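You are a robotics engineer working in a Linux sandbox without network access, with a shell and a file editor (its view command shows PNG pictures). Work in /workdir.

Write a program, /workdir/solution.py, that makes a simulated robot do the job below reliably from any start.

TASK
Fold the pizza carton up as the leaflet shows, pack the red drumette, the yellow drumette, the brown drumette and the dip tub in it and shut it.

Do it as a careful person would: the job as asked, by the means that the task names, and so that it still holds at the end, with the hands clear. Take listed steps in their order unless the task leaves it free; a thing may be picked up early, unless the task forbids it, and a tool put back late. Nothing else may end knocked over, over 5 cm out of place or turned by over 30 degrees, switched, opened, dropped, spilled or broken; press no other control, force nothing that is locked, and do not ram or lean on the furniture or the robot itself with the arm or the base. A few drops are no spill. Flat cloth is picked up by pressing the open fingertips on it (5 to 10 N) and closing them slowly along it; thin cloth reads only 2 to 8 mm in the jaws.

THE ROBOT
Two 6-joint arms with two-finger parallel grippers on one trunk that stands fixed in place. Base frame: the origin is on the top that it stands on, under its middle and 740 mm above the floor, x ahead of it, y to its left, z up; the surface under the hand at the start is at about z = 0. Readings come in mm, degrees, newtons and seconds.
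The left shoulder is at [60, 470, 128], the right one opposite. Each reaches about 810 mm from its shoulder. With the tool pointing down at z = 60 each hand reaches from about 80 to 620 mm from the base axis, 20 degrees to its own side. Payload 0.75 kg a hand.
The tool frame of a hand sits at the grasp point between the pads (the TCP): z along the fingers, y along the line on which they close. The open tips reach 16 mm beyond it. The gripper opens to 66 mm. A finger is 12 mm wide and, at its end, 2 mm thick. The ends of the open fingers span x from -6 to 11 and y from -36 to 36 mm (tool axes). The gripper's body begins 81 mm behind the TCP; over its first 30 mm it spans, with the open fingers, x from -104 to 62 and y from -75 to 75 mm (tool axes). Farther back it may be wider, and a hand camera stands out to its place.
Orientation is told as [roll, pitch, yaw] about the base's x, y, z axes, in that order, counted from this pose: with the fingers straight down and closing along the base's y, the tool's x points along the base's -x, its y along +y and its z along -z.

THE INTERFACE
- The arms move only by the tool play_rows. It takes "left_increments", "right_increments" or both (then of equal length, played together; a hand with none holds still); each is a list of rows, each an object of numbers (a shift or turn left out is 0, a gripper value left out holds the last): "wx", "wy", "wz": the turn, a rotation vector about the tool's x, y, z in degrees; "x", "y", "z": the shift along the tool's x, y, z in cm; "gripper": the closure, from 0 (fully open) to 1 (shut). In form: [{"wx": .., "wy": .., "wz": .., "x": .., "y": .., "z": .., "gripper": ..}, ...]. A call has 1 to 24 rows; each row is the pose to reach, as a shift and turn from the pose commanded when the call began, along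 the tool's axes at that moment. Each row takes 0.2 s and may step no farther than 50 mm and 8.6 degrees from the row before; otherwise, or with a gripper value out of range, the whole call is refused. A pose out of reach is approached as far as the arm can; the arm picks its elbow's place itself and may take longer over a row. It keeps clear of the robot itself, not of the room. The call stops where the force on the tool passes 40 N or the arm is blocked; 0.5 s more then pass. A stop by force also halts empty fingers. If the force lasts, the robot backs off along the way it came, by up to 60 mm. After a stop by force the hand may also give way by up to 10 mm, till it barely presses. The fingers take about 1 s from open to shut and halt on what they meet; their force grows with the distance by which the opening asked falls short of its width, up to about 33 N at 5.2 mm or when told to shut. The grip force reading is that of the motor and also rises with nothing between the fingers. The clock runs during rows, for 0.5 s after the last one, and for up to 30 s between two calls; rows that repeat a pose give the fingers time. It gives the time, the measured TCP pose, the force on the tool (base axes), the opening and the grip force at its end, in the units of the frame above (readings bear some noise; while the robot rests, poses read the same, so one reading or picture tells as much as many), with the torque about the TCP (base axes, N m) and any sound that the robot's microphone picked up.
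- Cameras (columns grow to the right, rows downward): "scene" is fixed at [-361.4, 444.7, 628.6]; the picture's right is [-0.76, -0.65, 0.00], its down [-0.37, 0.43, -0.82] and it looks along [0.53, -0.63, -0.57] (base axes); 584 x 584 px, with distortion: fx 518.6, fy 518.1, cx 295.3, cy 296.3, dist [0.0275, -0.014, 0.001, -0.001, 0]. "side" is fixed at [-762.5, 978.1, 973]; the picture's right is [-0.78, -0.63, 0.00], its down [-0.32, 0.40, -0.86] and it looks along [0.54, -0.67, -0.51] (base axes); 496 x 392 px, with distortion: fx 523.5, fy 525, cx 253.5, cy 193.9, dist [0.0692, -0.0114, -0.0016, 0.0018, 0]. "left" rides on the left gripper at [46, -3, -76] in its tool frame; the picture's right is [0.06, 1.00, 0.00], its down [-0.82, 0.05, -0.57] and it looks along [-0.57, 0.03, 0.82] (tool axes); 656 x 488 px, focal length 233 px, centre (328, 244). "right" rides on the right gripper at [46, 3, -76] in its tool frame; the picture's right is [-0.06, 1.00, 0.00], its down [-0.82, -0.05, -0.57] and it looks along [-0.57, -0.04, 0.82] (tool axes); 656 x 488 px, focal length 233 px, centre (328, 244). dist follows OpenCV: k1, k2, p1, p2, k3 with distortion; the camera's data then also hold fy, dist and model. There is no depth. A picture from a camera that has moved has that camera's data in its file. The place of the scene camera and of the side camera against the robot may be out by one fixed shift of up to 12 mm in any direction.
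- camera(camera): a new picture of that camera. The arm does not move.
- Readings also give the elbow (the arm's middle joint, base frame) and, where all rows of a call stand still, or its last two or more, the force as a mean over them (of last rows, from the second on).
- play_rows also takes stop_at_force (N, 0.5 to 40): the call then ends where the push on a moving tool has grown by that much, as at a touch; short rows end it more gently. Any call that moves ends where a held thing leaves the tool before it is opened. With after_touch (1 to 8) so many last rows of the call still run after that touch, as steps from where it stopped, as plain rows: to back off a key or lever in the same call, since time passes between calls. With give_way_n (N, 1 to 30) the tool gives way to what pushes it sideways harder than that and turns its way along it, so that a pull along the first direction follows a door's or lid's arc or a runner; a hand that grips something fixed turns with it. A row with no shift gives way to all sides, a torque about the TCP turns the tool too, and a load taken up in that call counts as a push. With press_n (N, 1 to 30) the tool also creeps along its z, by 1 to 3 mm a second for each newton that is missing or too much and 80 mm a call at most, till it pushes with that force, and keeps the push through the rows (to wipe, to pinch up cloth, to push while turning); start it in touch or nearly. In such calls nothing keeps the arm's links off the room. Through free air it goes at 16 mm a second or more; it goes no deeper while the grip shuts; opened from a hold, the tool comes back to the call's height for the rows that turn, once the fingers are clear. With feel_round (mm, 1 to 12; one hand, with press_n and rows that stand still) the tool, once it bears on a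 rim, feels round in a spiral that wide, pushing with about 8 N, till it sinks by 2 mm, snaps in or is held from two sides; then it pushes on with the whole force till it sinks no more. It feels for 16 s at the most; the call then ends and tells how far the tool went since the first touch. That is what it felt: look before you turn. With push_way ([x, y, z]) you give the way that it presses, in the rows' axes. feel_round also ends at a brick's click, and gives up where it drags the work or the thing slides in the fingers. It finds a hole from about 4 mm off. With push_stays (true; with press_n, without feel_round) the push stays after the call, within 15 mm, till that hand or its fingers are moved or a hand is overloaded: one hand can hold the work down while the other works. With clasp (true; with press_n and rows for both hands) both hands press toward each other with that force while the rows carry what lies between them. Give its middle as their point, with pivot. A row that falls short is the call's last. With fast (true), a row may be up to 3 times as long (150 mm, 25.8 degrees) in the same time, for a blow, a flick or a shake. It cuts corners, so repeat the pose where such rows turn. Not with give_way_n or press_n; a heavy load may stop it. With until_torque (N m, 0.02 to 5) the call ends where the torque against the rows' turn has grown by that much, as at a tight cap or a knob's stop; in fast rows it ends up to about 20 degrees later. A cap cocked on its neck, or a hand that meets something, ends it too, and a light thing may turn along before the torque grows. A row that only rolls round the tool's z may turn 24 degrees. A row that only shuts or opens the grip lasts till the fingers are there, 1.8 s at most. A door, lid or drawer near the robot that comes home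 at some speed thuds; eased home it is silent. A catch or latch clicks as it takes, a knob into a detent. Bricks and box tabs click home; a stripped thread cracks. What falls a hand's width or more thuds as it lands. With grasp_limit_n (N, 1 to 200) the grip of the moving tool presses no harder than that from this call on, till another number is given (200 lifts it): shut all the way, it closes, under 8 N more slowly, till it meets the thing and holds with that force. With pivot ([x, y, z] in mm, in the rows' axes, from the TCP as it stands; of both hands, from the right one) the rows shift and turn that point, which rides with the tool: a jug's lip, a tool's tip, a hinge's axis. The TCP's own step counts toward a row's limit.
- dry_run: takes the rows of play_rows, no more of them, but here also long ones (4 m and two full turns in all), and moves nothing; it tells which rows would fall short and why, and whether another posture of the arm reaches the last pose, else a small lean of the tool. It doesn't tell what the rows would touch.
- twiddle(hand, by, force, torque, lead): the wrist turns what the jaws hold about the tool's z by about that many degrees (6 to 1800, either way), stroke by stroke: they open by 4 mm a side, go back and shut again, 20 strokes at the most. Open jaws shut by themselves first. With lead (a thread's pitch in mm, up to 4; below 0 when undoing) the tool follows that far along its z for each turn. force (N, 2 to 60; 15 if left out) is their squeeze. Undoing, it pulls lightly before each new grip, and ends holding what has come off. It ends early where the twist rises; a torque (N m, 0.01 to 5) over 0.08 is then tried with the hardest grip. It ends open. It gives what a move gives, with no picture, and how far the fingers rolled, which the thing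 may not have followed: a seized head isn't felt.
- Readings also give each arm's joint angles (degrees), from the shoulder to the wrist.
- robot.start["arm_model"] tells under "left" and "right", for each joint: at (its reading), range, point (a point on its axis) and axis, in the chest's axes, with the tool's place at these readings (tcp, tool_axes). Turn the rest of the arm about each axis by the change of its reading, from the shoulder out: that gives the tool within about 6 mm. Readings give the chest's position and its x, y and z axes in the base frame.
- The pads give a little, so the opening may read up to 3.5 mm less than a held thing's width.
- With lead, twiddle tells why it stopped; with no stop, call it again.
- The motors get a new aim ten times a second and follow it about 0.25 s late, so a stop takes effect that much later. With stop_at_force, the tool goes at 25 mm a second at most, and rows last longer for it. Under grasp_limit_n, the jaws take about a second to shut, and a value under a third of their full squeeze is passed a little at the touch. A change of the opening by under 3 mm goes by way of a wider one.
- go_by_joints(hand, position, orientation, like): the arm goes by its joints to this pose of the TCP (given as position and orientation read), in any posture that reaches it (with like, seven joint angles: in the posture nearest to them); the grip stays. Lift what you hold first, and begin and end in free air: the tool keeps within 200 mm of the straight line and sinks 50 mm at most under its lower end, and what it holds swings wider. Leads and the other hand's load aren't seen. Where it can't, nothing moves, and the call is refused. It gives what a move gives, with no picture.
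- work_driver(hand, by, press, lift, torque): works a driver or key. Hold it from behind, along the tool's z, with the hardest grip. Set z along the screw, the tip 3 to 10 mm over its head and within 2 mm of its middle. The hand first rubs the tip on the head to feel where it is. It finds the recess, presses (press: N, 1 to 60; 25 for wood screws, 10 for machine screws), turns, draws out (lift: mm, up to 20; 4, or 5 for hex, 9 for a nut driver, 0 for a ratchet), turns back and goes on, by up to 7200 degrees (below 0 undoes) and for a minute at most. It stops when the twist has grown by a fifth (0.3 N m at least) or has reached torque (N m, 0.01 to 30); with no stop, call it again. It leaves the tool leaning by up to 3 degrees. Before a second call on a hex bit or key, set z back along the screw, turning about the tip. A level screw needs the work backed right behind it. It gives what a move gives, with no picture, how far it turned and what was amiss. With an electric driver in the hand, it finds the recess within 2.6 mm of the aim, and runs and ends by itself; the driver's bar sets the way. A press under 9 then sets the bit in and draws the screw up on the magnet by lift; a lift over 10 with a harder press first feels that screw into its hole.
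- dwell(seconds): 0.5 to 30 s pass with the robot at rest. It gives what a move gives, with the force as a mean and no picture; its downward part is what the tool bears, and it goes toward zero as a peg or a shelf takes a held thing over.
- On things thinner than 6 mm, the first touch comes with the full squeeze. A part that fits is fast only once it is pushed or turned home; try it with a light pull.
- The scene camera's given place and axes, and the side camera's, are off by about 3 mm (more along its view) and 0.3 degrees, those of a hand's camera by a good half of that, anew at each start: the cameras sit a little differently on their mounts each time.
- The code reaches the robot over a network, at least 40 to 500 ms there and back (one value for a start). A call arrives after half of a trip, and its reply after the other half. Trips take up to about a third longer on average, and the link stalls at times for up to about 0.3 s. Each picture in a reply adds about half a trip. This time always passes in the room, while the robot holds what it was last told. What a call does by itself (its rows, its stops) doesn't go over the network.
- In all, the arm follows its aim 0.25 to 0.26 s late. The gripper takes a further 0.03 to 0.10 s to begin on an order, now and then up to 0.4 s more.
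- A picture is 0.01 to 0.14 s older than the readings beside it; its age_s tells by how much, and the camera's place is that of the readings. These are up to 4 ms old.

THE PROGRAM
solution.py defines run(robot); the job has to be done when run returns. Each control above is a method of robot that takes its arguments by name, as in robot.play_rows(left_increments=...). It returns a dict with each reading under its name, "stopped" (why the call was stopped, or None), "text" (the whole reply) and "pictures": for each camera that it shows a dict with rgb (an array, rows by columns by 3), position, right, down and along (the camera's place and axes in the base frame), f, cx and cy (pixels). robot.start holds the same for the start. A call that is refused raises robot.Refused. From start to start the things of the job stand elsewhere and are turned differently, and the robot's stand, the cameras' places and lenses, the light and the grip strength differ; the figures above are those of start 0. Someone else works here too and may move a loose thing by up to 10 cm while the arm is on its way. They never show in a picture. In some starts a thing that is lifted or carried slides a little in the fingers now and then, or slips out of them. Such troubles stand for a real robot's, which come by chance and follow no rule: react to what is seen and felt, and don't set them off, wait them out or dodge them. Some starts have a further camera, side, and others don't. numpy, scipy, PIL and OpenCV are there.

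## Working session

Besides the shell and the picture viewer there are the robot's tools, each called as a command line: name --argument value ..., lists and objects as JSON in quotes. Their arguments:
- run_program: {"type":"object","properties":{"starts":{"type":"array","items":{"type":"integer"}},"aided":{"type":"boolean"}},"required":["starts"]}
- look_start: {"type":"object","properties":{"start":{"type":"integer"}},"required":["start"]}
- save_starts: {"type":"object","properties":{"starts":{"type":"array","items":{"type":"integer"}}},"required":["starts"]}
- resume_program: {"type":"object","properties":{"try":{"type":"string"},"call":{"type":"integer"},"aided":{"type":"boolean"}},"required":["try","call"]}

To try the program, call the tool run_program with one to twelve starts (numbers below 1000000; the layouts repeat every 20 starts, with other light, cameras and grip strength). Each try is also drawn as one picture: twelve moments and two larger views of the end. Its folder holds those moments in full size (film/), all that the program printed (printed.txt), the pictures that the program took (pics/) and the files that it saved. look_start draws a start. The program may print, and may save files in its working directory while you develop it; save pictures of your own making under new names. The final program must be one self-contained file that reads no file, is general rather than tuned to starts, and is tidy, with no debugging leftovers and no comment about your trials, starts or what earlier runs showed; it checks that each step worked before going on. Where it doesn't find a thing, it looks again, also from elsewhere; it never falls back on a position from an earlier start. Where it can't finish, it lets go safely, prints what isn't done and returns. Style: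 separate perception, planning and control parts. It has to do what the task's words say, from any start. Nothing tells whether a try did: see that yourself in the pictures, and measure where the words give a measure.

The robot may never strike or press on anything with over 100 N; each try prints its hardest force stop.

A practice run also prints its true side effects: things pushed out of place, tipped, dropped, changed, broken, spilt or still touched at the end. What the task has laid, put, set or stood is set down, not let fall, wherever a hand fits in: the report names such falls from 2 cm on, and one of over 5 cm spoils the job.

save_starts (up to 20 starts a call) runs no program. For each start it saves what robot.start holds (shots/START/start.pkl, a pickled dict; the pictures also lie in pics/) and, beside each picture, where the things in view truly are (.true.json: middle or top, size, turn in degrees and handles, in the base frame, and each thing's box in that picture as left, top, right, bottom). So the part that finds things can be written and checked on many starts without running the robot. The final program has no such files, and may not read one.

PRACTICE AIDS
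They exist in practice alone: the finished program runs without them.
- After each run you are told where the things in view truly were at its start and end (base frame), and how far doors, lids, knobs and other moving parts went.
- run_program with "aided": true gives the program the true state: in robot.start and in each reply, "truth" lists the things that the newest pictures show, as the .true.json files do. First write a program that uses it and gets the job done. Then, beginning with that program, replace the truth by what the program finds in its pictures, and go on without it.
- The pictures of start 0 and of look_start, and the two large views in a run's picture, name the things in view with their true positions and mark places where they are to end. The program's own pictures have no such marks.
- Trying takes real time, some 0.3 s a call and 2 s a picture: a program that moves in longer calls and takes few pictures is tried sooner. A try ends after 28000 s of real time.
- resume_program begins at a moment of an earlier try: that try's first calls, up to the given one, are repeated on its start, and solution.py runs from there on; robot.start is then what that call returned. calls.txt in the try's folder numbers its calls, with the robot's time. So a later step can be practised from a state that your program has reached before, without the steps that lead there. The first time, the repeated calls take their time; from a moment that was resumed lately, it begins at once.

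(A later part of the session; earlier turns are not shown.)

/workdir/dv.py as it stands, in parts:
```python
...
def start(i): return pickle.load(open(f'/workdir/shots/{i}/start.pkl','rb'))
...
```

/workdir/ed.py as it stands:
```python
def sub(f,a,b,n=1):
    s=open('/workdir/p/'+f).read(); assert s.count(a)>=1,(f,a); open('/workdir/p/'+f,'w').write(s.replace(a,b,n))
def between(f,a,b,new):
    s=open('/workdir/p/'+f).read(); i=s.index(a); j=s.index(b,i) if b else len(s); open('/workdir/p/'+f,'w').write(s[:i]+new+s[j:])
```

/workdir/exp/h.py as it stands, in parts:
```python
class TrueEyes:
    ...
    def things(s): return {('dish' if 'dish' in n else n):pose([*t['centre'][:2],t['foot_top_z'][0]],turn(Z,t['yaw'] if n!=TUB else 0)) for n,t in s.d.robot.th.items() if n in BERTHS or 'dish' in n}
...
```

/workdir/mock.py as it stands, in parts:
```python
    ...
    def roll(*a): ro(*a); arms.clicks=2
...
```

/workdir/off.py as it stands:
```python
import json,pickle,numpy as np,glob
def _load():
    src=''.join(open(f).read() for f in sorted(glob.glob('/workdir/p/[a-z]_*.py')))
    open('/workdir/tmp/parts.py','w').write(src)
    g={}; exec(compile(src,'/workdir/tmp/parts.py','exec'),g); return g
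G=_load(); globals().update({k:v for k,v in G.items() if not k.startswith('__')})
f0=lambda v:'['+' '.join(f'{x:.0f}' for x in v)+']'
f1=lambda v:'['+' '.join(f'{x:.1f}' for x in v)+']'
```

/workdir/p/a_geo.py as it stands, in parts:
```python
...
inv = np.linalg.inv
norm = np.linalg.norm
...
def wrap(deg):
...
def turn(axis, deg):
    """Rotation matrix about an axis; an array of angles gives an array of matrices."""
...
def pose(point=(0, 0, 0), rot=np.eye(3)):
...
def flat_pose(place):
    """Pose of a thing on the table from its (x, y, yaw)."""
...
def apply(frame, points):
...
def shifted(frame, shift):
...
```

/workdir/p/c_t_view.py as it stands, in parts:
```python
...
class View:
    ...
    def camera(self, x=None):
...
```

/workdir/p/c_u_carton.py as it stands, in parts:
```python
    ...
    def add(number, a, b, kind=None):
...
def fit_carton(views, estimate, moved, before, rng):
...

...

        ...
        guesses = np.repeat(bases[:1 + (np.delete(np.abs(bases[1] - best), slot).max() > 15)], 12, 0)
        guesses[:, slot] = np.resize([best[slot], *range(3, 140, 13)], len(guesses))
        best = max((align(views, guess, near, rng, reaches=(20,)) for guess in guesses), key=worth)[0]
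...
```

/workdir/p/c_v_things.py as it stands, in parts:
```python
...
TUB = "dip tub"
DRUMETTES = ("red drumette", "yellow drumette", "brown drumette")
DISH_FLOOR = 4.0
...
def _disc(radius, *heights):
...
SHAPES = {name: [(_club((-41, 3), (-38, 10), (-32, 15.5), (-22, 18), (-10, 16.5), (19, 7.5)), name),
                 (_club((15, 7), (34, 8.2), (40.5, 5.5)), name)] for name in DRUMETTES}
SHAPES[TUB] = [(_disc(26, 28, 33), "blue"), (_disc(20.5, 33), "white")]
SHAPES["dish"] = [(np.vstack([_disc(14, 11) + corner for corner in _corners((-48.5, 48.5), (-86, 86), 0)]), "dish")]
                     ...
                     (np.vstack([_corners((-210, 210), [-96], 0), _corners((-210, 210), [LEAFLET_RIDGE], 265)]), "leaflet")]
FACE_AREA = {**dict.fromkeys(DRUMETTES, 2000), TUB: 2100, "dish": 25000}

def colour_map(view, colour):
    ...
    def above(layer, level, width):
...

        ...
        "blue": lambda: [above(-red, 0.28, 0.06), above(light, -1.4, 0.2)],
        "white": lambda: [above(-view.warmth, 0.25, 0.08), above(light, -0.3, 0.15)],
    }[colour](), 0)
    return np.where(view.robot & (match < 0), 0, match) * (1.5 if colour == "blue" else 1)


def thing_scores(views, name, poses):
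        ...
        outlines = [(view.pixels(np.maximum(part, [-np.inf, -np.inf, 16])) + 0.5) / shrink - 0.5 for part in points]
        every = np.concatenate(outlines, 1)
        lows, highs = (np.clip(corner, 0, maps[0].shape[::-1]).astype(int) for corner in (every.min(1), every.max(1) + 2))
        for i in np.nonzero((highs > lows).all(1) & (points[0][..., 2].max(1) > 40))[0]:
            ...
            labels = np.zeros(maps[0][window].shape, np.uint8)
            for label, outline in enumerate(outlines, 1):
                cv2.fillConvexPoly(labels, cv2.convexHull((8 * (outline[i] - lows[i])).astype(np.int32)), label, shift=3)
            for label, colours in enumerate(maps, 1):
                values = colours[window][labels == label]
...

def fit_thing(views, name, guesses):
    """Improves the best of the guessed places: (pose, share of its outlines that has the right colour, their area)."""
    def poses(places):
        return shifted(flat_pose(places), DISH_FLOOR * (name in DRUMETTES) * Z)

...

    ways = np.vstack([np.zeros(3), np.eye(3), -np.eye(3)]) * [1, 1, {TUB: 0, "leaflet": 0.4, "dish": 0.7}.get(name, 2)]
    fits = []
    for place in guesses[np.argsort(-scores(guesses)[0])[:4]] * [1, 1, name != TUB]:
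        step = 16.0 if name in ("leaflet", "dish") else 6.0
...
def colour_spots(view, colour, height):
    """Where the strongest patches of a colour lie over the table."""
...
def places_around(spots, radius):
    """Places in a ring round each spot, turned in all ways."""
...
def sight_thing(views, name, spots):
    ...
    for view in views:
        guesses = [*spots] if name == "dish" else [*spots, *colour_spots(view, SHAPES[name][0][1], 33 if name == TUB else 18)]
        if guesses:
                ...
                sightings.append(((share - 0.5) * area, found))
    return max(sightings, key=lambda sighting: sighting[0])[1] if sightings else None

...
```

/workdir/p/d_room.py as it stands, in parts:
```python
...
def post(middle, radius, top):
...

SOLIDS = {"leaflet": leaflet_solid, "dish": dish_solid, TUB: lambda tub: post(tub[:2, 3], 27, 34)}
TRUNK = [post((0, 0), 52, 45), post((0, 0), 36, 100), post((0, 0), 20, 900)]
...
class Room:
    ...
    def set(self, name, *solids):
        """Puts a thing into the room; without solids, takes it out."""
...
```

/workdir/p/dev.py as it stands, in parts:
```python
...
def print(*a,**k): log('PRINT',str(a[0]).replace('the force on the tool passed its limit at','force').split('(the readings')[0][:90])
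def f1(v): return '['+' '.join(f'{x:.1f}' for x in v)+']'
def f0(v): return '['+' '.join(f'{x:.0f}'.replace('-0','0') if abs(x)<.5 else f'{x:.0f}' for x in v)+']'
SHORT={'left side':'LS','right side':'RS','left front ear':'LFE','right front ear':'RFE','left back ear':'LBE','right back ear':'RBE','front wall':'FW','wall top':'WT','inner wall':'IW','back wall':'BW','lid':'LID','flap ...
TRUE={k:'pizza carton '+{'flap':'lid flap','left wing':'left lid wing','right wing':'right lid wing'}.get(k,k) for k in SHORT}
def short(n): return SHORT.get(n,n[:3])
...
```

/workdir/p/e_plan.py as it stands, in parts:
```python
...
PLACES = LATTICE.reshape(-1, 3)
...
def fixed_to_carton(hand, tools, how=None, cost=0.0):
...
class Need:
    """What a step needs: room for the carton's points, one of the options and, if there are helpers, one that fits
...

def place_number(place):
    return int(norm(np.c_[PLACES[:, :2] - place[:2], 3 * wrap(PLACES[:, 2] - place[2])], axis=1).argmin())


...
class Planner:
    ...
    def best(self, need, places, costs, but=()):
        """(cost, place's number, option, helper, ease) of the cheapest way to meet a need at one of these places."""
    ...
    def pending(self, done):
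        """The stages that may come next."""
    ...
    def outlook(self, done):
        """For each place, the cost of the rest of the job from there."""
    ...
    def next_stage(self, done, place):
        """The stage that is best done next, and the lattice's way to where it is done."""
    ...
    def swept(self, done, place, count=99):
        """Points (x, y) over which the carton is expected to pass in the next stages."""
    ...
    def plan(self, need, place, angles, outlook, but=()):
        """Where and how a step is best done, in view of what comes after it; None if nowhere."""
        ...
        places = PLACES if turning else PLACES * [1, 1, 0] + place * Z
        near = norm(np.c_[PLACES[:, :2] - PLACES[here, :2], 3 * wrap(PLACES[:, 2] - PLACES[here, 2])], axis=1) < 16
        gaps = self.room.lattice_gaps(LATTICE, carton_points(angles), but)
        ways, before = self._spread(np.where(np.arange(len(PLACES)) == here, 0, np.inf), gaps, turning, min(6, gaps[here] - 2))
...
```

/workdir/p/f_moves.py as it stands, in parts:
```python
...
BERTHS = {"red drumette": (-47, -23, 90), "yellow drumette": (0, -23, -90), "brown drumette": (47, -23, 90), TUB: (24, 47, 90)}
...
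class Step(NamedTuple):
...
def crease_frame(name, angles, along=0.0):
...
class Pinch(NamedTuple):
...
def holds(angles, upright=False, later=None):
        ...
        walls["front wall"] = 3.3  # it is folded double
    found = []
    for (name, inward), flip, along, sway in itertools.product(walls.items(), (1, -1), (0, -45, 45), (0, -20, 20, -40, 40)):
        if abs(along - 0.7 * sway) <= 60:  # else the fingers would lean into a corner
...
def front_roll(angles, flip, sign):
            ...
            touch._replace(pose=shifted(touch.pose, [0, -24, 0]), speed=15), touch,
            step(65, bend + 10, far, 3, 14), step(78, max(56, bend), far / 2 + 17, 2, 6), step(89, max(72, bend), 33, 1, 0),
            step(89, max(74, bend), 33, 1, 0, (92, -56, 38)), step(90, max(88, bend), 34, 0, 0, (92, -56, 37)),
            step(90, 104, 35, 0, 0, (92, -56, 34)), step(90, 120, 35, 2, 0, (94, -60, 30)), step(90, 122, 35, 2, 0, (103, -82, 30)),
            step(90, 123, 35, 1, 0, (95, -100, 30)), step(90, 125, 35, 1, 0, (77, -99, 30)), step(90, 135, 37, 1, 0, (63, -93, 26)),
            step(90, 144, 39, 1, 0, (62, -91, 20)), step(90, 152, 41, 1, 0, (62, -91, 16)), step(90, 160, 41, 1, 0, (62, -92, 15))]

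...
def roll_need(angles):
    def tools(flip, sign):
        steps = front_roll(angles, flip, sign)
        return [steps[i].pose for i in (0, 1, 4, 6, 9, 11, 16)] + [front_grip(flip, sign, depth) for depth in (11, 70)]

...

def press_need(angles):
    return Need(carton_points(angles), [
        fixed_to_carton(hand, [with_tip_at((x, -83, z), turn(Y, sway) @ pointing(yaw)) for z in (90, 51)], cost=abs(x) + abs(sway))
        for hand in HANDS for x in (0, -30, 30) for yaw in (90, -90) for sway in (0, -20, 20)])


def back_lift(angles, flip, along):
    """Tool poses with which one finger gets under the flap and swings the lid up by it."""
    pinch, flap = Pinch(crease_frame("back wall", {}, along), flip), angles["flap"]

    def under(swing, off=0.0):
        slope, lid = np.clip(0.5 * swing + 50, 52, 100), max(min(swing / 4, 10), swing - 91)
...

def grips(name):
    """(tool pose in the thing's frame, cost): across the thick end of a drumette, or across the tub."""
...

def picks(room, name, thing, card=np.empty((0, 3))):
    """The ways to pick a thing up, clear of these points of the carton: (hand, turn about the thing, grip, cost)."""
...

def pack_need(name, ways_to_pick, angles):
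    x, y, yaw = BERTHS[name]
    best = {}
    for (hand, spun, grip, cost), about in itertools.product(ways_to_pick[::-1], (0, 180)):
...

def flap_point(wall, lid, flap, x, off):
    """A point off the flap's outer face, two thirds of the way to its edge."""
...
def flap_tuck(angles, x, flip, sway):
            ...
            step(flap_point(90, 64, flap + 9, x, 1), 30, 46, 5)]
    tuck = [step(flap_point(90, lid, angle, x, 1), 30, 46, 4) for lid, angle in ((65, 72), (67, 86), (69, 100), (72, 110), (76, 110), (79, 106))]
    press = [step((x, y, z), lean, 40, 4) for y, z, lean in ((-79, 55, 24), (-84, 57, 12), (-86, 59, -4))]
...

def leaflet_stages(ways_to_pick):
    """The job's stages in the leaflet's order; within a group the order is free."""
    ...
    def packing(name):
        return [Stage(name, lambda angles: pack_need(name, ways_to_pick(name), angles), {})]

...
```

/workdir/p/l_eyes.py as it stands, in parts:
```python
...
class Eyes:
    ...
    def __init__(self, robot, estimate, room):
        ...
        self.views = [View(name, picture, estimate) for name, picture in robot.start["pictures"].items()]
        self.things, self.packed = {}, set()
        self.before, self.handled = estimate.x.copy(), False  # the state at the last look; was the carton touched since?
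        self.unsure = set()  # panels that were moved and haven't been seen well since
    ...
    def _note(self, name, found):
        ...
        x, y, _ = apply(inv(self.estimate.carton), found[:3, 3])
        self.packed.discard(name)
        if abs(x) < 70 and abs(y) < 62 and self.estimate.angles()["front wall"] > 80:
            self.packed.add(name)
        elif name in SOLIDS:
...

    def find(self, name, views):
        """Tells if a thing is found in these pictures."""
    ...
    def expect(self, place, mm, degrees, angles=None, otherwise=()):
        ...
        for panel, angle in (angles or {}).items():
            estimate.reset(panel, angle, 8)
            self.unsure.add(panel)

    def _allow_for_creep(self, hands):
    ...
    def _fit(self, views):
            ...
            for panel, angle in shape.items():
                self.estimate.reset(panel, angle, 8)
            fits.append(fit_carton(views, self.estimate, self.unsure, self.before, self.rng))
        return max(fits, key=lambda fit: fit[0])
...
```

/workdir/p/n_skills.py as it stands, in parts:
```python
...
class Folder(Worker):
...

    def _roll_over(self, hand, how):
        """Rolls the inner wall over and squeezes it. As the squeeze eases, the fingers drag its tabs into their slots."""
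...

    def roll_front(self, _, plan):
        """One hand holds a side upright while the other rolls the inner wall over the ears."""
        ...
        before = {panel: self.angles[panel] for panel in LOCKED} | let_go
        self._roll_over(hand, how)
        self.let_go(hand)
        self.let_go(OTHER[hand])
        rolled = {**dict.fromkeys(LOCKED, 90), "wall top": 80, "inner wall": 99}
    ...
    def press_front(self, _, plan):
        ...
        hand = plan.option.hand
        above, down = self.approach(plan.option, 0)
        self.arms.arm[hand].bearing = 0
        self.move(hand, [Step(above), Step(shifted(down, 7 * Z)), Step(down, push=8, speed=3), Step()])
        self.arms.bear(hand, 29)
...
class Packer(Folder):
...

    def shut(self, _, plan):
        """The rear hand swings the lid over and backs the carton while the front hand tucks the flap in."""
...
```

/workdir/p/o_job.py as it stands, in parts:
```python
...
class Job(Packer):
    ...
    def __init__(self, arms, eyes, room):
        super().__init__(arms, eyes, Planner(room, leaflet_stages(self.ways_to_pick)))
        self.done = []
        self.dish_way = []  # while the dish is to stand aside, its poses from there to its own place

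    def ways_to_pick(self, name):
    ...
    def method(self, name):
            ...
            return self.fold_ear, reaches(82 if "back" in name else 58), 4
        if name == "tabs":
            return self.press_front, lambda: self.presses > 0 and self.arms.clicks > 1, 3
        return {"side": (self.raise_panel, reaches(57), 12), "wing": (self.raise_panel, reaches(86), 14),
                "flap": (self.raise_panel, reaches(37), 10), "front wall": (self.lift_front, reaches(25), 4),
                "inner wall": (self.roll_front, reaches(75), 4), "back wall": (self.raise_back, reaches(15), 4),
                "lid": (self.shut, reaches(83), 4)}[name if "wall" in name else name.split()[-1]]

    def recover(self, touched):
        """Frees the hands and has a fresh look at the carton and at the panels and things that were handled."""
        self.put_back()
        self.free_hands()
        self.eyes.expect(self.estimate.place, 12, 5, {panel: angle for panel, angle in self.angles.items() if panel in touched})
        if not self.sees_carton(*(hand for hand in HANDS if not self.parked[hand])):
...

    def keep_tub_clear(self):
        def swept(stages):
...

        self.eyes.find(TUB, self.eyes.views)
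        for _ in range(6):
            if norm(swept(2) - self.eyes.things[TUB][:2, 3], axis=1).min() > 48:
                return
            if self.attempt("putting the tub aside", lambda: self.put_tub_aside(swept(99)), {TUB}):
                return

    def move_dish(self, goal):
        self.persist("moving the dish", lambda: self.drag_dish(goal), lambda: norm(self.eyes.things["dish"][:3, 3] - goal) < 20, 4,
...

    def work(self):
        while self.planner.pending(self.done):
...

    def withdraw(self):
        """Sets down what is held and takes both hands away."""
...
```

View /workdir/tmp/m.png

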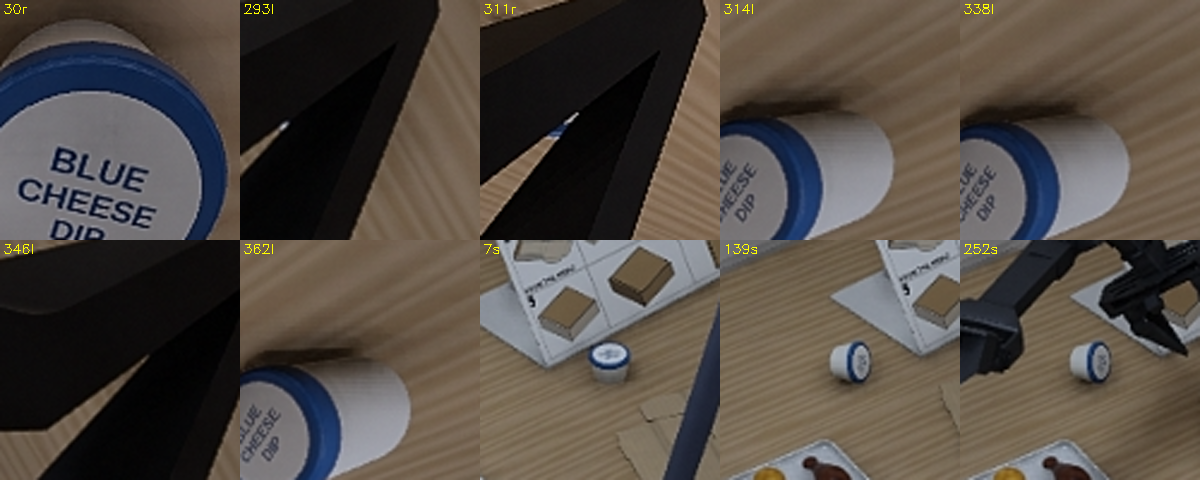

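```bash
cd /workdir; cp -r p p_old3; python3 - <<'E'
from ed import *
# ---- roll
between('f_moves.py',"            step(65, bend + 10, far, 3, 14)","            step(90, 123, 35, 1, 0, (95","""            step(65, bend + 10, far, 3, 14), step(78, max(56, bend), far / 2 + 17, 2, 6), step(89, max(72, bend), 33, 1, 0),
            step(89, max(80, bend), 33, 1, 0, (115, -50, 24)),
            step(89, max(80, bend), 33, 1, 0, (92, -56, 31)), step(90, max(90, bend), 34, 0, 0, (92, -56, 31)),
            step(90, 104, 35, 0, 0, (92, -56, 31)), step(90, 120, 35, 2, 0, (94, -60, 30)), step(90, 122, 35, 2, 0, (103, -82, 30)),
""")
sub('f_moves.py',"for i in (0, 1, 4, 6, 9, 11, 16)]","for i in (0, 1, 4, 6, 7, 10, 12, 17)]")
between('f_moves.py',"def press_need","def back_lift",'''def press_need(angles):
    """The hand presses on the wall top, and may have to squeeze the wall once more."""
    def tools(x, yaw, sway, flip):
        return ([with_tip_at((x, -83, z), turn(Y, sway) @ pointing(yaw)) for z in (90, 51)]
                + [astride(crease_frame("front wall", {}, x) @ pose(-3.3 * X), flip, 90, depth, sway) for depth in (76, 14)])

    return Need(carton_points(angles), [fixed_to_carton(hand, tools(*how), cost=abs(how[0]) + abs(how[2])) for hand in HANDS
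                                        for how in itertools.product((0, -30, 30), (90, -90), (0, -20, 20), (1, -1))])


''')
between('n_skills.py',"    def _roll_over","    def roll_front",'''    def _seat_tabs(self, hand):
        """Squeezes the double wall. As the squeeze eases, the fingers slide down it and drag the tabs into their slots."""
        self.move(hand, [Step(opening=0), Step(), Step()], grasp_limit_n=200)
        self.arms.arm[hand].bearing = 0
        for squeeze in (24, 18, 14, 12, 10, 8, 6, 4):
            if self.arms.clicks < 2:
                self.move(hand, [Step(push=self.arms.push_for(hand, 22)), Step(), Step()], grasp_limit_n=squeeze)
        self.move(hand, [Step(opening=20), Step(push=0)])
        self.let_go(hand)

    def _roll_over(self, hand, how):
        steps = self.placed(front_roll(self.angles, *how))
        self.arms.arm[hand].bearing = how[0]
        self.move(hand, steps[:5] + [step._replace(push=4) for step in steps[5:7]] + [Step()])
        self.move(hand, [steps[7], Step()])
        self.move(hand, steps[8:14] + [step._replace(speed=4) for step in steps[14:]])
        self.move(hand, [Step(self.estimate.carton @ front_grip(*how, 12), 8, speed=3)], grasp_limit_n=200)
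        self._seat_tabs(hand)

''')
sub('n_skills.py',"""        self._roll_over(hand, how)
        self.let_go(hand)
""","""        self._roll_over(hand, how)
""")
sub('n_skills.py',"""        above, down = self.approach(plan.option, 0)
        self.arms.arm[hand].bearing = 0
""","""        above, down, over, around = self.approach(plan.option, 0)
        if self.presses:
            self.reach(hand, over, 40)
            self.move(hand, [Step(around, speed=10)])
            self._seat_tabs(hand)
            above, down, *_ = self.approach(plan.option, 0)
        self.arms.arm[hand].bearing = 0
""")
sub('o_job.py',"self.arms.clicks > 1, 3","self.arms.clicks > 1, 5")
# ---- lid
sub('f_moves.py',"def flap_point(",'''def is_ajar(angles):
    return angles["back wall"] + angles["lid"] > 152


def flap_point(''')
between('f_moves.py',"    tuck = [step(flap_point(90, lid, angle","def leaflet_stages",'''    poke = [step(flap_point(90, lid, angle, x, 1), 30, 46, 4) for lid, angle in ((65, 72), (67, 86), (69, 100), (72, 110))]
    sink = [step((x, -72, 66), 30, 46, 4), step((x, -73, 57), 30, 46, 4), step((x, -74, 56), 22, 40, 4)]
    press = [step((x, -84, 57), 12, 40, 4), step((x, -86, 59), -4, 40, 4)]
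    return rest, take, [step((x, -100, 68), 30, 46, 12), sink[0]] if is_ajar(angles) else poke, sink, press


def shut_need(angles):
    options, helpers, ajar = [], [], is_ajar(angles)
    for x in (-40, 40):
        for yaw, leaning in itertools.product((0, 90, 180, 270), ((18, 90), (25, 90 + x), (25, 90 + 2 * x))):
            swing, back = lid_swing(angles, x, yaw, *leaning)
            steps = ([back[2]] if ajar else [swing[i] for i in (0, 1, 7, -1, -1)]) + [back[-1], back[-1]]
            options += [fixed_to_carton(hand, [step.pose for step in steps], (x, yaw, *leaning), leaning[0]) for hand in HANDS]
        for flip, sway in itertools.product((1, -1), (0, -22, 22)):
            rest, take, poke, _, press = flap_tuck(angles, x, flip, sway)
            steps = ([take[0]] if ajar else [rest[0], rest[2], rest[2], rest[2], take[2]]) + [poke[-1], press[-1]]
            helpers += [fixed_to_carton(hand, [step.pose for step in steps], (x, flip, sway), abs(sway)) for hand in HANDS]
    shapes = [angles] + [{**angles, "back wall": wall, "lid": lid} for wall, lid in ((60, 10), (90, 15), (90, 60)) if not ajar]
    return Need(carton_points(*shapes), options, helpers, lambda option, helper: option.how[0] == helper.how[0], in_step=True)


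''')
between('n_skills.py',"    def shut(self",None,'''    def _swing_lid(self, rear, front, swing, rest, take):
        """The front hand holds the carton down while the rear hand swings the lid over, and then takes it from there."""
        self.arms.land(front, self.placed(rest), 51.0)
        self.arms.bear(front, 16)
        self.reach(rear, self.placed(swing)[0].pose, 0)
        self.move(rear, self.placed(swing)[1:])
        self.move(front, [Step(push=0)] + self.placed(take)[:3])
        self.eyes.expect(self.estimate.place, 3, 1, {"back wall": 88, "lid": 60, "flap": self.angles["flap"] + 12})
        self.eyes.check(front)
        self.move(front, self.placed(take)[3:])

    def _tuck_flap(self, rear, front, poke, sink):
        """The flap's spring pushes the hands apart, so the front hand aims farther by as much as they give."""
        def farther(steps, way):
            return [step._replace(pose=shifted(step.pose, way * inward)) for step in self.placed(steps)]

        def pushed_in(hand):
            return apply(self.arms.tool(hand) - self.arms.goal(hand), FINGERTIP) @ inward

        inward, give = self.estimate.carton[:3, 1], 2.0
        for steps in (poke, poke[-1:], poke[-1:]):
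            self.move(front, farther(steps, give) + [Step()])
            give = np.clip(pushed_in(rear) - pushed_in(front) + 3, 3, 30)
        self.move(front, farther(poke[-1:] + sink, give))

    def shut(self, _, plan):
        """The rear hand swings the lid over and backs the carton while the front hand tucks the flap in."""
        rear, front = plan.option.hand, plan.helper.hand
        swing, back = lid_swing(self.angles, *plan.option.how)
        rest, take, poke, sink, press = flap_tuck(self.angles, *plan.helper.how)
        self.arms.arm[front].bearing = -plan.helper.how[1]
        if is_ajar(self.angles):
            self.approach(plan.helper, 10)
            self.reach(rear, self.placed(back)[2].pose, 0)
        else:
            self.approach(plan.helper, 3)
            self._swing_lid(rear, front, swing, rest, take)
            self.move(rear, self.placed(back)[:3])
        self.move(rear, self.placed(back)[3:])
        self._tuck_flap(rear, front, poke, sink)
        self.move(front, self.placed(press) + [Step(push=6), Step()])
        self.rise(front)
        self.move(rear, self.placed(back)[-2:-4:-1])
        home, *amiss = (dict(zip(("back wall", "lid", "flap"), shape)) for shape in ((88, 92, 88), (85, 79, 88), (84, 62, 40), (55, 50, 45)))
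        self.eyes.expect(self.estimate.place, 4, 2, home, amiss)
        self.eyes.check(front)
''')
sub('o_job.py','''        if name == "tabs":''','''        if name == "lid":
            return self.shut, lambda: self.seen_angle("lid") + self.angles["back wall"] > 174, 6
        if name == "tabs":''')
sub('o_job.py','''"back wall": (self.raise_back, reaches(15), 4),
                "lid": (self.shut, reaches(83), 4)}[name if "wall" in name else name.split()[-1]]''','''"back wall": (self.raise_back, reaches(15), 4)
                }[name if "wall" in name else name.split()[-1]]''')
sub('o_job.py','reaches(75), 4)','reaches(75), 6)')
# the sides' ends stop the back wall
sub('l_eyes.py',"""            estimate.reset(panel, angle, 8)
            self.unsure.add(panel)
""","""            self._assume(panel, angle)
            self.unsure.add(panel)

    def _assume(self, panel, angle):
        stopped = panel == "back wall" and angle > 80  # by the sides' ends
        self.estimate.reset(panel, min(angle, 89) if stopped else angle, 2.5 if stopped else 8)
""")
sub('l_eyes.py',"                self.estimate.reset(panel, angle, 8)\n","                self._assume(panel, angle)\n")
sub('c_u_carton.py',"np.resize([best[slot], *range(3, 140, 13)], len(guesses))","np.resize([best[slot], *np.linspace(3, 133 if panel.endswith(\"ear\") else 88, 11)], len(guesses))")
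# ---- retry elsewhere
sub('e_plan.py','''def place_number(place):
    return int(norm(np.c_[PLACES[:, :2] - place[:2], 3 * wrap(PLACES[:, 2] - place[2])], axis=1).argmin())
''','''def distances_from(place):
    return norm(np.c_[PLACES[:, :2] - place[:2], 3 * wrap(PLACES[:, 2] - place[2])], axis=1)


def place_number(place):
    return int(distances_from(place).argmin())
''')
sub('e_plan.py',"        near = norm(np.c_[PLACES[:, :2] - PLACES[here, :2], 3 * wrap(PLACES[:, 2] - PLACES[here, 2])], axis=1) < 16\n","        near = distances_from(PLACES[here]) < 16\n")
between('o_job.py',"    def work(self)","    def withdraw",'''    def do_stage(self, stage):
        def action():
            if self.eyes.is_tub_down():
                self.put_tub_aside(self.planner.swept(self.done, self.estimate.place))
            shunned = sum(110 * (distances_from(place) < 45) for place in self.mishaps)
            skill(stage.name, self.prepare(stage.need, self.planner.outlook([*self.done, stage]) + shunned))

        skill, is_done, tries = self.method(stage.name)
        self.mishaps = []
        self.persist(stage.name, action, is_done, tries, {stage.name, *stage.leaves})
        self.done.append(stage)

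    def work(self):
        while self.planner.pending(self.done):
            if self.angles["back wall"] < 15:
                self.keep_tub_clear()
            else:
                self.persist("returning the dish", self.return_dish, lambda: not self.dish_way, 2, {"dish"})
            self.do_stage(self.planner.next_stage(self.done, self.estimate.place)[0])

''')
sub('o_job.py',"        self.done = []\n","        self.done = []\n        self.mishaps = []  # the carton's places at which the present stage went wrong\n")
sub('o_job.py',"""        self.put_back()
        self.free_hands()
        self.eyes.expect(""","""        touched = touched | {self.held[0]} if self.held else touched
        self.mishaps += [self.estimate.place] * touched.isdisjoint(BERTHS)
        self.put_back()
        self.free_hands()
        self.eyes.expect(""")
# ---- tub on its side
sub('c_v_things.py','SHAPES[TUB] = [(_disc(26, 28, 33), "blue"), (_disc(20.5, 33), "white")]',
 'SHAPES[TUB] = [(np.vstack([_disc(19.5, 0), _disc(24, 28)]), "grey"), (_disc(26, 28, 33), "blue"), (_disc(20.5, 33), "white")]')
sub('c_v_things.py','FACE_AREA =','''STANCES = {**dict.fromkeys(DRUMETTES, [pose(DISH_FLOOR * Z)]), TUB: [pose(), pose((-16, 0, 19), turn(Y, 77))], "dish": [pose()]}
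FACE_AREA =''')
sub('c_v_things.py','''        "white": lambda''','''        "grey": lambda: [above(-view.warmth, -0.1, 0.08), above(red, -0.28, 0.06), above(light, -1.2, 0.2)],
        "white": lambda''')
sub('c_v_things.py','''            for label, outline in enumerate(outlines, 1):
                cv2.fillConvexPoly(labels, cv2.convexHull((8 * (outline[i] - lows[i])).astype(np.int32)), label, shift=3)
''','''            parts = list(enumerate(outlines, 1))
            for label, outline in parts[1::-1] if from_below[i] else parts:
                cv2.fillConvexPoly(labels, cv2.convexHull((8 * (outline[i] - lows[i])).astype(np.int32)), label, shift=3)
''')
sub('c_v_things.py',"        every = np.concatenate(outlines, 1)\n","        every, from_below = np.concatenate(outlines, 1), inv(frames)[:, 2, 3] < 33\n")
sub('c_v_things.py',"def fit_thing(views, name, guesses):","def fit_thing(views, name, guesses, stance=pose()):")
sub('c_v_things.py',"        return shifted(flat_pose(places), DISH_FLOOR * (name in DRUMETTES) * Z)","        return flat_pose(places) @ stance")
sub('c_v_things.py','''    ways = np.vstack([np.zeros(3), np.eye(3), -np.eye(3)]) * [1, 1, {TUB: 0, "leaflet": 0.4, "dish": 0.7}.get(name, 2)]''',
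'''    free = [1, 1, name != TUB or stance[2, 2] < 1]  # an upright tub looks the same however it is turned
    ways = np.vstack([np.zeros(3), np.eye(3), -np.eye(3)]) * free * [1, 1, {"leaflet": 0.4, "dish": 0.7}.get(name, 2)]''')
sub('c_v_things.py',"[:4]] * [1, 1, name != TUB]:","[:4]] * free:")
between('c_v_things.py',"        guesses = [*spots] if name ==","    return max(sightings",'''        guesses = [*spots] if name == "dish" else [*spots, *colour_spots(view, *(("blue", 33) if name == TUB else (name, 18)))]
        for rank, stance in enumerate(STANCES[name] if guesses else []):
            found, share, area = fit_thing([view], name, places_around(np.array(guesses), 14), stance)
            full = FACE_AREA[name] * (view.picture["f"] / norm(view.camera()[:3, 3] - found[:3, 3])) ** 2
            if share > {"dish": 0.8, TUB: 0.7}.get(name, 0.6) and area > max(0.25 * full, 60):
                sightings.append(((share - 0.5) * area * 0.85 ** rank, found))
''')
sub('d_room.py',"TUB: lambda tub: post(tub[:2, 3], 27, 34)}","TUB: lambda tub: post(apply(tub, 17 * Z), 27, 34 + tub[2, 3])}")
sub('l_eyes.py','''        if abs(x) < 70 and abs(y) < 62 and self.estimate.angles()["front wall"] > 80:''','''        if abs(x) < 70 and abs(y) < 66 and found[2, 2] > 0.9 and self.locked:''')
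sub('l_eyes.py',"    def find(self, name, views):",'''    def is_tub_down(self):
        return self.things[TUB][2, 2] < 0.9

    def contents(self):
        """Points of the things in the carton, in its frame."""
        return np.vstack([np.empty((0, 3)), *(apply(at, part) for name, at in self.packed.items() for part, _ in SHAPES[name])])

    def find(self, name, views):''')
sub('l_eyes.py',"        self.things, self.packed = {}, set()\n","        self.things, self.packed = {}, {}  # poses in the room, and in the carton's frame\n")
sub('l_eyes.py',"self.packed.discard(name)","self.packed.pop(name, None)")
sub('l_eyes.py',"self.packed.add(name)","self.packed[name] = inv(self.estimate.carton) @ found")
between('f_moves.py',"def grips(name)","def picks(",'''def grips(name, upright):
    """(tool pose in the thing's frame, cost): across the thick end of a drumette, or across the tub's rim. A tub that
    lies on its side is gripped aslant, so that the hand can stand it up."""
    def grip(rot):
        return with_tip_at(30 * Z + 16 * rot[:, 2] if name == TUB else (-17, 0, 6), rot)

    return [(grip(turn(Y, sway) @ pointing(yaw)), abs(sway)) for yaw in (0, 180)
            for sway in ((0, -18, 18, -32, 32) if upright else (-26, -38, -50, -60))]


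''')
sub('f_moves.py','''    found = []
    for hand, spun, (grip, cost) in itertools.product(HANDS, range(0, 360, 30) if name == TUB else [0], grips(name)):''',
'''    found, upright = [], thing[2, 2] > 0.9
    for hand, spun, (grip, cost) in itertools.product(HANDS, range(0, 360, 30) if name == TUB and upright else [0], grips(name, upright)):''')
sub('f_moves.py','''def pack_need(name, ways_to_pick, angles):
    x, y, yaw = BERTHS[name]
''','''def berth(name, contents):
    """A thing's own place in the carton; if something has fallen there, the nearest one that is free."""
    places = np.array([BERTHS[name], *itertools.product(range(-48, 49, 8), range(-40, 49, 8), (0, 90))], float)
    outlines = apply(flat_pose(places), np.vstack([part for part, _ in SHAPES[name]]))[..., :2]
    gaps = cKDTree(contents[:, :2]).query(outlines)[0].min(1)
    costs = norm(places[:, :2] - places[0, :2], axis=1) - 60 * np.minimum(gaps, 8)
    return places[0 if gaps[0] > 3 else np.where(np.abs(outlines - [0, 4]).max((1, 2)) < 75, costs, np.inf).argmin()]


def pack_need(name, ways_to_pick, contents, angles):
    x, y, yaw = berth(name, contents)
''')
sub('f_moves.py',"def leaflet_stages(ways_to_pick):","def leaflet_stages(ways_to_pick, contents):")
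sub('f_moves.py',"pack_need(name, ways_to_pick(name), angles)","pack_need(name, ways_to_pick(name), contents(), angles)")
sub('o_job.py',"leaflet_stages(self.ways_to_pick)","leaflet_stages(self.ways_to_pick, eyes.contents)")
E
cat p/c_t_view.py | sed -n 8,50p; grep -n "def pose" -A8 p/a_geo.py; cat mock.py
```

```text
class View:
    """A picture, with its brightness and tints counted from those of the table and the card on it."""

    def __init__(self, name, picture, estimate):
        self.name, self.picture, self.estimate, self.given = name, picture, estimate, read_camera(picture)
        red, green, blue = np.moveaxis(np.log(cv2.GaussianBlur(picture["rgb"].astype(np.float32), (0, 0), 0.6) + 3), 2, 0)
        tints = np.dstack([(red + green + blue) / 3, red - blue, red - green])
        spots = self.on_plane(np.dstack(np.indices(red.shape)[::-1]), 0.0)[..., :2]
        self.on_table = ((TABLE[0] < spots) & (spots < TABLE[1])).all(-1)
        wood = np.vstack([tints[self.on_table][::31], np.tile([4.7, 0.4, 0.18], (60, 1))])
        wood = wood[wood[:, 0] > np.percentile(wood[:, 0], 90) - 0.8]
        wood = wood[np.abs(wood[:, 1] - np.percentile(wood[:, 1], 75, method="nearest")) < 0.15]
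        self.light, self.warmth, self.redness = np.moveaxis(tints - np.median(wood, 0).astype(np.float32), 2, 0)
        light, warmth = (cv2.GaussianBlur(layer, (0, 0), 1.0) for layer in (self.light, self.warmth))
        self.brown = warmth > -0.19 + 0.3 * np.clip(-light - 0.3, 0, 1.3)
        self.robot = cv2.morphologyEx((~self.brown & (light < -0.3)).astype(np.uint8), cv2.MORPH_OPEN, np.ones((4, 4))) > 0
        self.layers = np.dstack([self.light, self.redness - 0.15 * self.warmth, self.brown, ~self.robot]).astype(np.float32)
        self._colours = {}

    def colours(self, colour):
        if colour not in self._colours:
            self._colours[colour] = colour_map(self, colour).astype(np.float32)
        return self._colours[colour]

    def camera(self, x=None):
        return self.estimate.camera(self.name, self.given, x)

    def pixels(self, points):
        """(column, row) of points in the camera's frame; far outside the picture for those that it can't see."""
        picture = self.picture
        x, y = np.moveaxis(points[..., :2] / np.maximum(points[..., 2:], 1e-3), -1, 0)
        k1, k2, p1, p2, k3 = picture.get("dist", np.zeros(5))
        r2 = np.minimum(x * x + y * y, 1.5)
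        scale = 1 + r2 * (k1 + r2 * (k2 + r2 * k3))
        x, y = x * scale + 2 * p1 * x * y + p2 * (r2 + 2 * x * x), y * scale + 2 * p2 * x * y + p1 * (r2 + 2 * y * y)
        pixels = np.stack([picture["f"] * x + picture["cx"], picture.get("fy", picture["f"]) * y + picture["cy"]], -1) - 0.5
        return np.where(points[..., 2:] > 15, np.clip(pixels, -3000, 3000), -3000)

    def on_plane(self, pixels, height):
        """Where the rays through pixels come down to a height, the lens's distortion aside."""
        camera, picture = self.camera(), self.picture
63:def pose(point=(0, 0, 0), rot=np.eye(3)):
64-    point = np.asarray(point, float)
65-    out = np.zeros(np.broadcast_shapes(point.shape[:-1], rot.shape[:-2]) + (4, 4))
66-    out[..., :3, :3], out[..., :3, 3], out[..., 3, 3] = rot, point, 1
67-    return out
68-
69-
70-def flat_pose(place):
71-    """Pose of a thing on the table from its (x, y, yaw)."""
# whole job against ideal arms and eyes with a little noise: catches coding slips and reach troubles
import sys,time,traceback,dv
from off import *
from sim import layout,short
def go(i,seed):
    rng=np.random.default_rng(seed); st=dv.start(i); est=Estimate(st); room=Room(); th=layout(i); out=[]
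    class MA(Arms):
        n=0
        def _call(s,control,hands,**a):
            MA.n+=1; r=dict(stopped=None)
            for h in HANDS:
                rows=a.get(h+'_increments')
                if rows:
                    assert len(rows)<=24
                    T=[np.eye(4)]+[pose(10*np.array([x['x'],x['y'],x['z']]),from_rotvec(np.array([x['wx'],x['wy'],x['wz']]))) for x in rows]
                    assert all(rows_between(p,q,50,8.6)==1 for p,q in zip(T,T[1:]))
                arm=s.arm[h]; T=tool_pose(h,arm.q)
                r.update({h+'_position':T[:3,3],h+'_orientation':Rotation.from_matrix(T[:3,:3]@TOOL_DOWN).as_euler('xyz',degrees=True),h+'_wrist_force':[0,0,arm.push+1],h+'_opening':arm.opening or 30})
            s.reply=r
    class ME(Eyes):
        def look(s,*c): return []
        def find(s,name,views):
            s._note(name,s.things[name]@pose([*rng.normal(0,1.5,2),0],turn(Z,180*rng.integers(2)*(name=='dish')))); return True
        def find_blank(s,views): return True
        def check(s,*h):
            k=1 if s.handled else .25
            est.x[est.PLACE]+=rng.normal(0,[2.5*k,2.5*k,1*k])
            for p in s.unsure: est.x[est.slot(p)]+=rng.normal(0,1.5)
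            s._allow_for_creep(h); s.handled=False; s.unsure=set()
    class R: start=st
    eyes=ME(R,est,room); arms=MA(R,est); w=Job(arms,eyes,room)
    est.x[:24]=rng.normal(0,Estimate.ARM_SPREAD*2)*.8
    est.x[est.PLACE]=[*th['pizza carton']['centre'][:2],th['pizza carton']['yaw']]
    P=lambda t:flat_pose([*t['centre'][:2],t['yaw']])
    eyes.things={'dish':P(th['oblong dish']),'leaflet':P(th['leaflet']),TUB:flat_pose([*th[TUB]['centre'][:2],0])}
    for n,y,a in(('red',62,0),('yellow',0,180),('brown',-61,0)): eyes.things[n+' drumette']=shifted(P(th[n+' drumette']),4*Z) if n+' drumette' in th else eyes.things['dish']@pose((0,y,4),turn(Z,a))
    ro=w._roll_over
    def roll(*a): ro(*a); arms.clicks=2
    w._roll_over=roll; sl=w.slide
    def slide(pl,hold): out.append(short(w.planner.next_stage(w.done,est.place)[0].name)+('~' if hold.how=='rest' else '')+f0(pl[-1])); sl(pl,hold)
    w.slide=slide; G['print']=lambda t:out.append('**'+t); t0=time.time()
    try: w.survey(); w.make_room(); w.work(); w.withdraw()
    except Trouble as t: out.append(f'**END {t}')
    except Exception: out.append(traceback.format_exc()[-700:])
    print(i,f'{time.time()-t0:.0f}s',MA.n,*out,flush=True)
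for a in sys.argv[1:]: go(int(a)%20,int(a))
```

```bash
cd /workdir; python3 - <<'E'
from ed import *
sub('l_eyes.py',"abs(x) < 70 and abs(y) < 66","abs(x) < 80 and abs(y) < 76")
sub('o_job.py',"""            if self.eyes.is_tub_down():
                self.put_tub_aside(self.planner.swept(self.done, self.estimate.place))
""","""            self.stand_tub_up()
""")
sub('o_job.py',"    def move_dish(self",'''    def stand_tub_up(self):
        self.persist("standing the tub up", lambda: self.put_tub_aside(self.swept()), lambda: not self.eyes.is_tub_down(), 3, {TUB})

    def move_dish(self''')
between('o_job.py',"    def keep_tub_clear","        self.eyes.find(TUB",'''    def swept(self, stages=99):
        """Points over which the carton will pass in so many stages, and the dish on its way."""
        return np.vstack([self.planner.swept(self.done, self.estimate.place, stages),
                          *(apply(dish, dish_points())[:, :2] for dish in self.dish_way)])

    def keep_tub_clear(self):
''')
sub('o_job.py',"norm(swept(2)","norm(self.swept(2)"); sub('o_job.py',"(swept(99))","(self.swept())")
E
cat > tmp/a7.py <<'E'
import sys; sys.path.insert(0,'/workdir')
from rp import *
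import pickle,glob,cv2,collections
for run in sys.argv[1:]:
  C=collections.defaultdict(list); k=0; t0=time.time()
  for f in sorted(glob.glob(f'/workdir/runs/{run}/rec_*.pkl')):
    r=pickle.load(open(f,'rb')); k+=1
    if 'dip tub' not in r['live'] or not(r['what']==TUB or k%(3 if run.endswith('72') else 9)==0): continue
    r=load(f); t=r['things']['dip tub']; e=eyes_for(r); e.estimate.x=r['x']
    if t['centre'][2]>30: continue
    for v in e.views:
        if not v.shows(v.pixels(apply(inv(v.camera()),np.array(t['centre'])))): continue
        p=sight_thing([v],TUB,[])
        key=('near' if r['what']==TUB else v.name[0]=='s' and 'scene' or 'far')+('D' if t['tilt']>30 else '')
        C[key].append('-' if p is None else ('!' if (p[2,2]<.9)!=(t['tilt']>30) else '')+f"{norm((apply(p,17*Z)-t['centre'])[:2]):.0f}"+(f"/{atan2(p[1,2],p[0,2]):.0f}" if p[2,2]<.9 else ''))
  print(run[-2:],f'{time.time()-t0:.0f}s',*[f"{k}: {' '.join(v)};" for k,v in sorted(C.items())],flush=True)
E
export OMP_NUM_THREADS=1; (python3 tmp/a7.py 093_start{61,63,64,66,68} & python3 tmp/a7.py 093_start{71,72,75,78,79}; wait)
```

```text
71 2s far: !81/94 - - 4 !120/36; near: 3 3 3; scene: 0 0 !38/-6 2 2 2;
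61 3s far: !52/84 !61/76 !60/76 !70/134 !43/70 !71/74; near: 1 2 2 1 !86/86 !81/82 3; scene: !33/111 - !32/112 !47/94;
63 2s far: - !74/74 !78/92 -; near: 1 2 2 2; scene: !17/-83 1 1;
72 4s far: 8 10; farD: - - - 8/96 6/92 30/90 18/28 29/-17 37/80 50/21 - 111/-9 3/86 49/32 -; near: !27/20 !22/-15 !25/-7; scene: 24; sceneD: 11/-52 32/-35 37/-21 356/-35 29/-35 452/-12 26/-35 43/-12 - 30/-23 21/-35;
64 2s far: !27/42 !51/66 !11/101 !41/68 !66/57; near: 6 !75/-176 5 4 !38/2 5; scene: - 8 - 8;
66 2s far: - - - -; near: 2 3 2 2 1 4; scene: -;
75 2s far: - !82/3 !95/74 9 - - !39/12 8; near: 3 4 4 6 6 4; scene: 3 4 - 3 2 3 3;
68 2s far: - - - - - 3; near: 1 !110/124 3 4 5 2; scene: !32/56 - !76/88 !20/76 !21/44;
78 2s far: !88/7 10 9 !62/14 - - 3 !22/7 7; near: !99/54 !94/82 !46/3 6 7 6; scene: 5 - 6 !64/-4;
79 2s far: !47/76 !33/-9 - 7 !49/-94 - -; near: 2 1 8 6 6 3;
```

```bash
cd /workdir; python3 - <<'E'
from ed import *
sub('c_v_things.py',"[above(-view.warmth, -0.1, 0.08),","[above(-view.warmth, 0.14, 0.08),")
sub('c_v_things.py','* (1.5 if colour == "blue" else 1)','* {"blue": 1.5, "grey": 0.2}.get(colour, 1)')
E
export OMP_NUM_THREADS=1; (python3 tmp/a7.py 093_start{61,63,64,66,68} & python3 tmp/a7.py 093_start{71,72,75,78,79}; wait)
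```

```text
71 2s far: - - - 3 -; near: 3 3 3; scene: 0 0 3 2 2 2;
61 2s far: - 8 - - 8 !57/92; near: 1 2 2 1 1 1 3; scene: - - - -;
63 1s far: - 3 5 -; near: 1 2 2 2; scene: 1 1 1;
72 3s far: 7 10; farD: - - - 5/-149 3/-153 12/-146 9/-147 - 11/-146 - - - 6/-147 15/-150 -; near: 21 19 18; scene: 24; sceneD: - - - - - - - - - - -;
64 2s far: - - - - -; near: 6 5 5 5 5 5; scene: - 8 - 8;
66 2s far: - - - -; near: 2 3 2 2 1 4; scene: -;
75 3s far: - - 5 8 - - 8 8; near: 3 4 4 6 6 4; scene: 2 4 - 3 2 2 3;
68 2s far: - - - - - 3; near: 1 1 3 4 5 2; scene: - - - - -;
78 2s far: 14 10 9 - - - 3 !30/14 7; near: 9 9 7 6 7 6; scene: 5 - 5 4;
79 2s far: - 5 - 6 - - -; near: 2 1 8 6 6 3;
```

```bash
cd /workdir; cat > tmp/a8.py <<'E'
import sys; sys.path.insert(0,'/workdir')
from rp import *
for run,n in (('72',139),('72',252),('72',39),('68',156),('61',139)):
    r=R_('093_start'+run,n); e=eyes_for(r); e.estimate.x=r['x']; v=e.views[-1]; t=r['things']['dip tub']
    for st in STANCES[TUB]:
        p,s,a=fit_thing([v],TUB,places_around(np.array([t['centre']]),14),st); print(run,n,f0(place_of(p)),t['centre'],round(s,2),round(a),round(.25*2100*(v.picture['f']/norm(v.camera()[:3,3]-p[:3,3]))**2),end=' | ')
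    print(f0(colour_spots(v,'blue',33).ravel()))
E
python3 tmp/a8.py; export OMP_NUM_THREADS=1; (python3 mock.py 1 12 & python3 mock.py 6 15; wait) | cut -c1-600
```

```text
72 139 [418 -56 0] [425.0, -37.0, 23.0] 0.47 228 56 | 72 139 [430 -39 -136] [425.0, -37.0, 23.0] 0.77 160 57 | [410 -50 33 405 -513 33]
72 252 [421 -47 0] [425.0, -37.0, 23.0] 0.47 221 56 | 72 252 [431 -33 -142] [425.0, -37.0, 23.0] 0.81 167 57 | [409 -41 33]
72 39 [405 -63 0] [425.0, -37.0, 23.0] 0.45 230 56 | 72 39 [426 -36 -114] [425.0, -37.0, 23.0] 0.5 92 57 | [397 -56 33]
68 156 [378 590 0] [374.0, 579.0, 17.0] 0.59 262 52 | 68 156 [370 580 58] [374.0, 579.0, 17.0] 0.38 115 54 | [363 573 33]
61 139 [73 257 0] [74.0, 249.0, 17.0] 0.63 350 110 | 61 139 [74 274 88] [74.0, 249.0, 17.0] 0.44 92 109 | [66 228 33]
1 27s 406 RS[180 -190 -180] RFE[210 -145 -195] IW[225 -70 -215] RW[195 -70 -205] RW[225 -70 -205] flap[180 -55 -170] BW[210 -55 -175]
12 27s 411 RS~[135 -220 160] LS[180 -190 145] IW[225 -160 145] RW[240 -70 155] RW[270 -85 165] flap[255 -70 175] flap[255 -70 180] BW[240 -70 180]
6 79s 477 LS~[15 -175 165] RS[15 35 165] RS[15 170 210] RS[15 170 235] RS[165 170 245] RS[195 185 245] RS[210 200 250] RFE[225 140 280] IW[225 140 295] RBE[210 80 295] BW[285 95 320] RD[420 110 310] RD[420 110 285] lid[375 35 285] lid[195 -10 290]
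15 23s 437 LS~[90 -145 180] RS[60 35 90] RS[60 35 90] RS[60 35 95] RS[90 35 95] IW[90 50 105] RBE[150 50 100] LBE[180 50 130] LW[195 65 160] RW[180 50 165] RW[195 50 160] flap[225 -10 135] BW[225 -10 130]
```

```bash
cd /workdir; python3 - <<'E'
from ed import *
sub('c_v_things.py',"STANCES = {**dict.fromkeys(DRUMETTES, [pose(DISH_FLOOR * Z)]), TUB: [pose(), pose((-16, 0, 19), turn(Y, 77))], \"dish\": [pose()]}",
"ON_ITS_SIDE = pose((16, 0, 19), turn(Z, 180) @ turn(Y, 77))\nSTANCES = {**dict.fromkeys(DRUMETTES, [pose(DISH_FLOOR * Z)]), TUB: [pose(), ON_ITS_SIDE], \"dish\": [pose()]}")
E
cat > tmp/a9.py <<'E'
import sys; sys.path.insert(0,'/workdir')
from rp import *
import dv
from sim import layout
o=[]
for i in list(range(20))+list(range(101,120)):
    try: st=dv.start(i)
    except Exception: continue
    est=Estimate(st); t=layout(i%20)[TUB]['centre']; vs=[View(k,p,est) for k,p in st['pictures'].items()]
    p=sight_thing(vs,TUB,[]); o.append('-' if p is None else '!'*bool(p[2,2]<.9)+f'{norm((apply(p,17*Z)-t)[:2]):.0f}')
print(*o)
E
export OMP_NUM_THREADS=1; python3 tmp/a9.py; python3 tmp/a7.py 093_start72 093_start61 093_start78
python3 - <<'E'
import re
s=open('/workdir/mock.py').read()
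s=s.replace("    ro=w._roll_over\n","    if seed>100: eyes.things[TUB]=flat_pose([*th[TUB]['centre'][:2],rng.uniform(0,360)])@ON_ITS_SIDE\n    ro=w._roll_over; sh=w.shut; cnt=[0]\n    def shut(*a):\n        sh(*a); cnt[0]+=1\n        if seed>100 and cnt[0]<3: eyes.expect(est.place,1,1,eyes.shapes[cnt[0]])\n    w.shut=shut; se=w._seat_tabs\n    def seat(h): se(h); arms.clicks=2*(seed<100 or w.presses>0)\n    w._seat_tabs=seat\n").replace("def roll(*a): ro(*a); arms.clicks=2","def roll(*a): ro(*a)")
open('/workdir/mock.py','w').write(s)
E
(python3 mock.py 103 112 104 & python3 mock.py 111 115 118; wait) | cut -c1-700
```

```text
8 12 7 14 13 17 8 13 8 28 13 12 28 7 3 19 14 15 6 16 8 10 19 12 12 19 14 10 6 14 13 26 6 8 6 14 9 7 19
72 3s far: 7 10; farD: - - - 15/-0 13/4 16/1 12/-3 - 18/13 - - 12/46 10/-20 11/9 -; near: 21 19 18; scene: 24; sceneD: - - - - - - - - - - -;
61 2s far: - 8 !65/-102 - 8 !66/92; near: 1 2 2 1 1 1 3; scene: - - - -;
78 2s far: 14 10 9 - - - 3 !20/81 7; near: 9 9 7 6 7 6; scene: 5 - 5 4;
3 27s 464 RS~[195 -205 178] RFE[195 -190 135] FW[195 -160 135] RBE[180 -115 160] LW[300 -115 160] flap[300 -115 175] BW[300 -100 170] lid[240 -130 170]
11 31s 476 RS[75 155 145] RS[90 155 145] IW[105 110 135] RBE[120 170 85] RW[135 170 -50] RW[135 200 -50] BW[135 140 -45] DT[120 140 -45] lid[135 140 -30]
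12 28s 485 RS~[135 -220 160] RFE[150 -175 145] IW[225 -160 145] RW[225 -70 145] flap[255 -70 175] flap[255 -70 180] RD[255 -55 175] lid[255 -100 175] lid[255 -115 175]
15 25s 478 LS~[90 -130 178] RS[60 35 90] RS[60 35 90] IW[120 5 85] RBE[180 20 90] LW[195 35 140] LW[195 65 150] RW[180 50 165] RW[180 35 165] flap[195 5 150] BW[225 -10 130] RD[195 5 155] **lid: no hand can move the carton **lid: no hand can move the carton **lid: no hand can move the carton lid[210 -10 135]
18 26s 506 LS~[15 -190 175] LS~[15 -190 179] RS[75 35 90] RS[105 35 90] RS[105 35 90] IW[135 5 90] RBE[210 5 95] LW[330 -25 95] LW[345 -10 95] RW[345 20 85] RW[360 20 85] flap[360 5 65] flap[330 20 65] BW[255 20 55] lid[180 5 25] lid[165 50 30]
4 28s 441 RFE[240 -145 155] RBE[240 -70 165] flap[255 -70 175] BW[255 -70 175]
```

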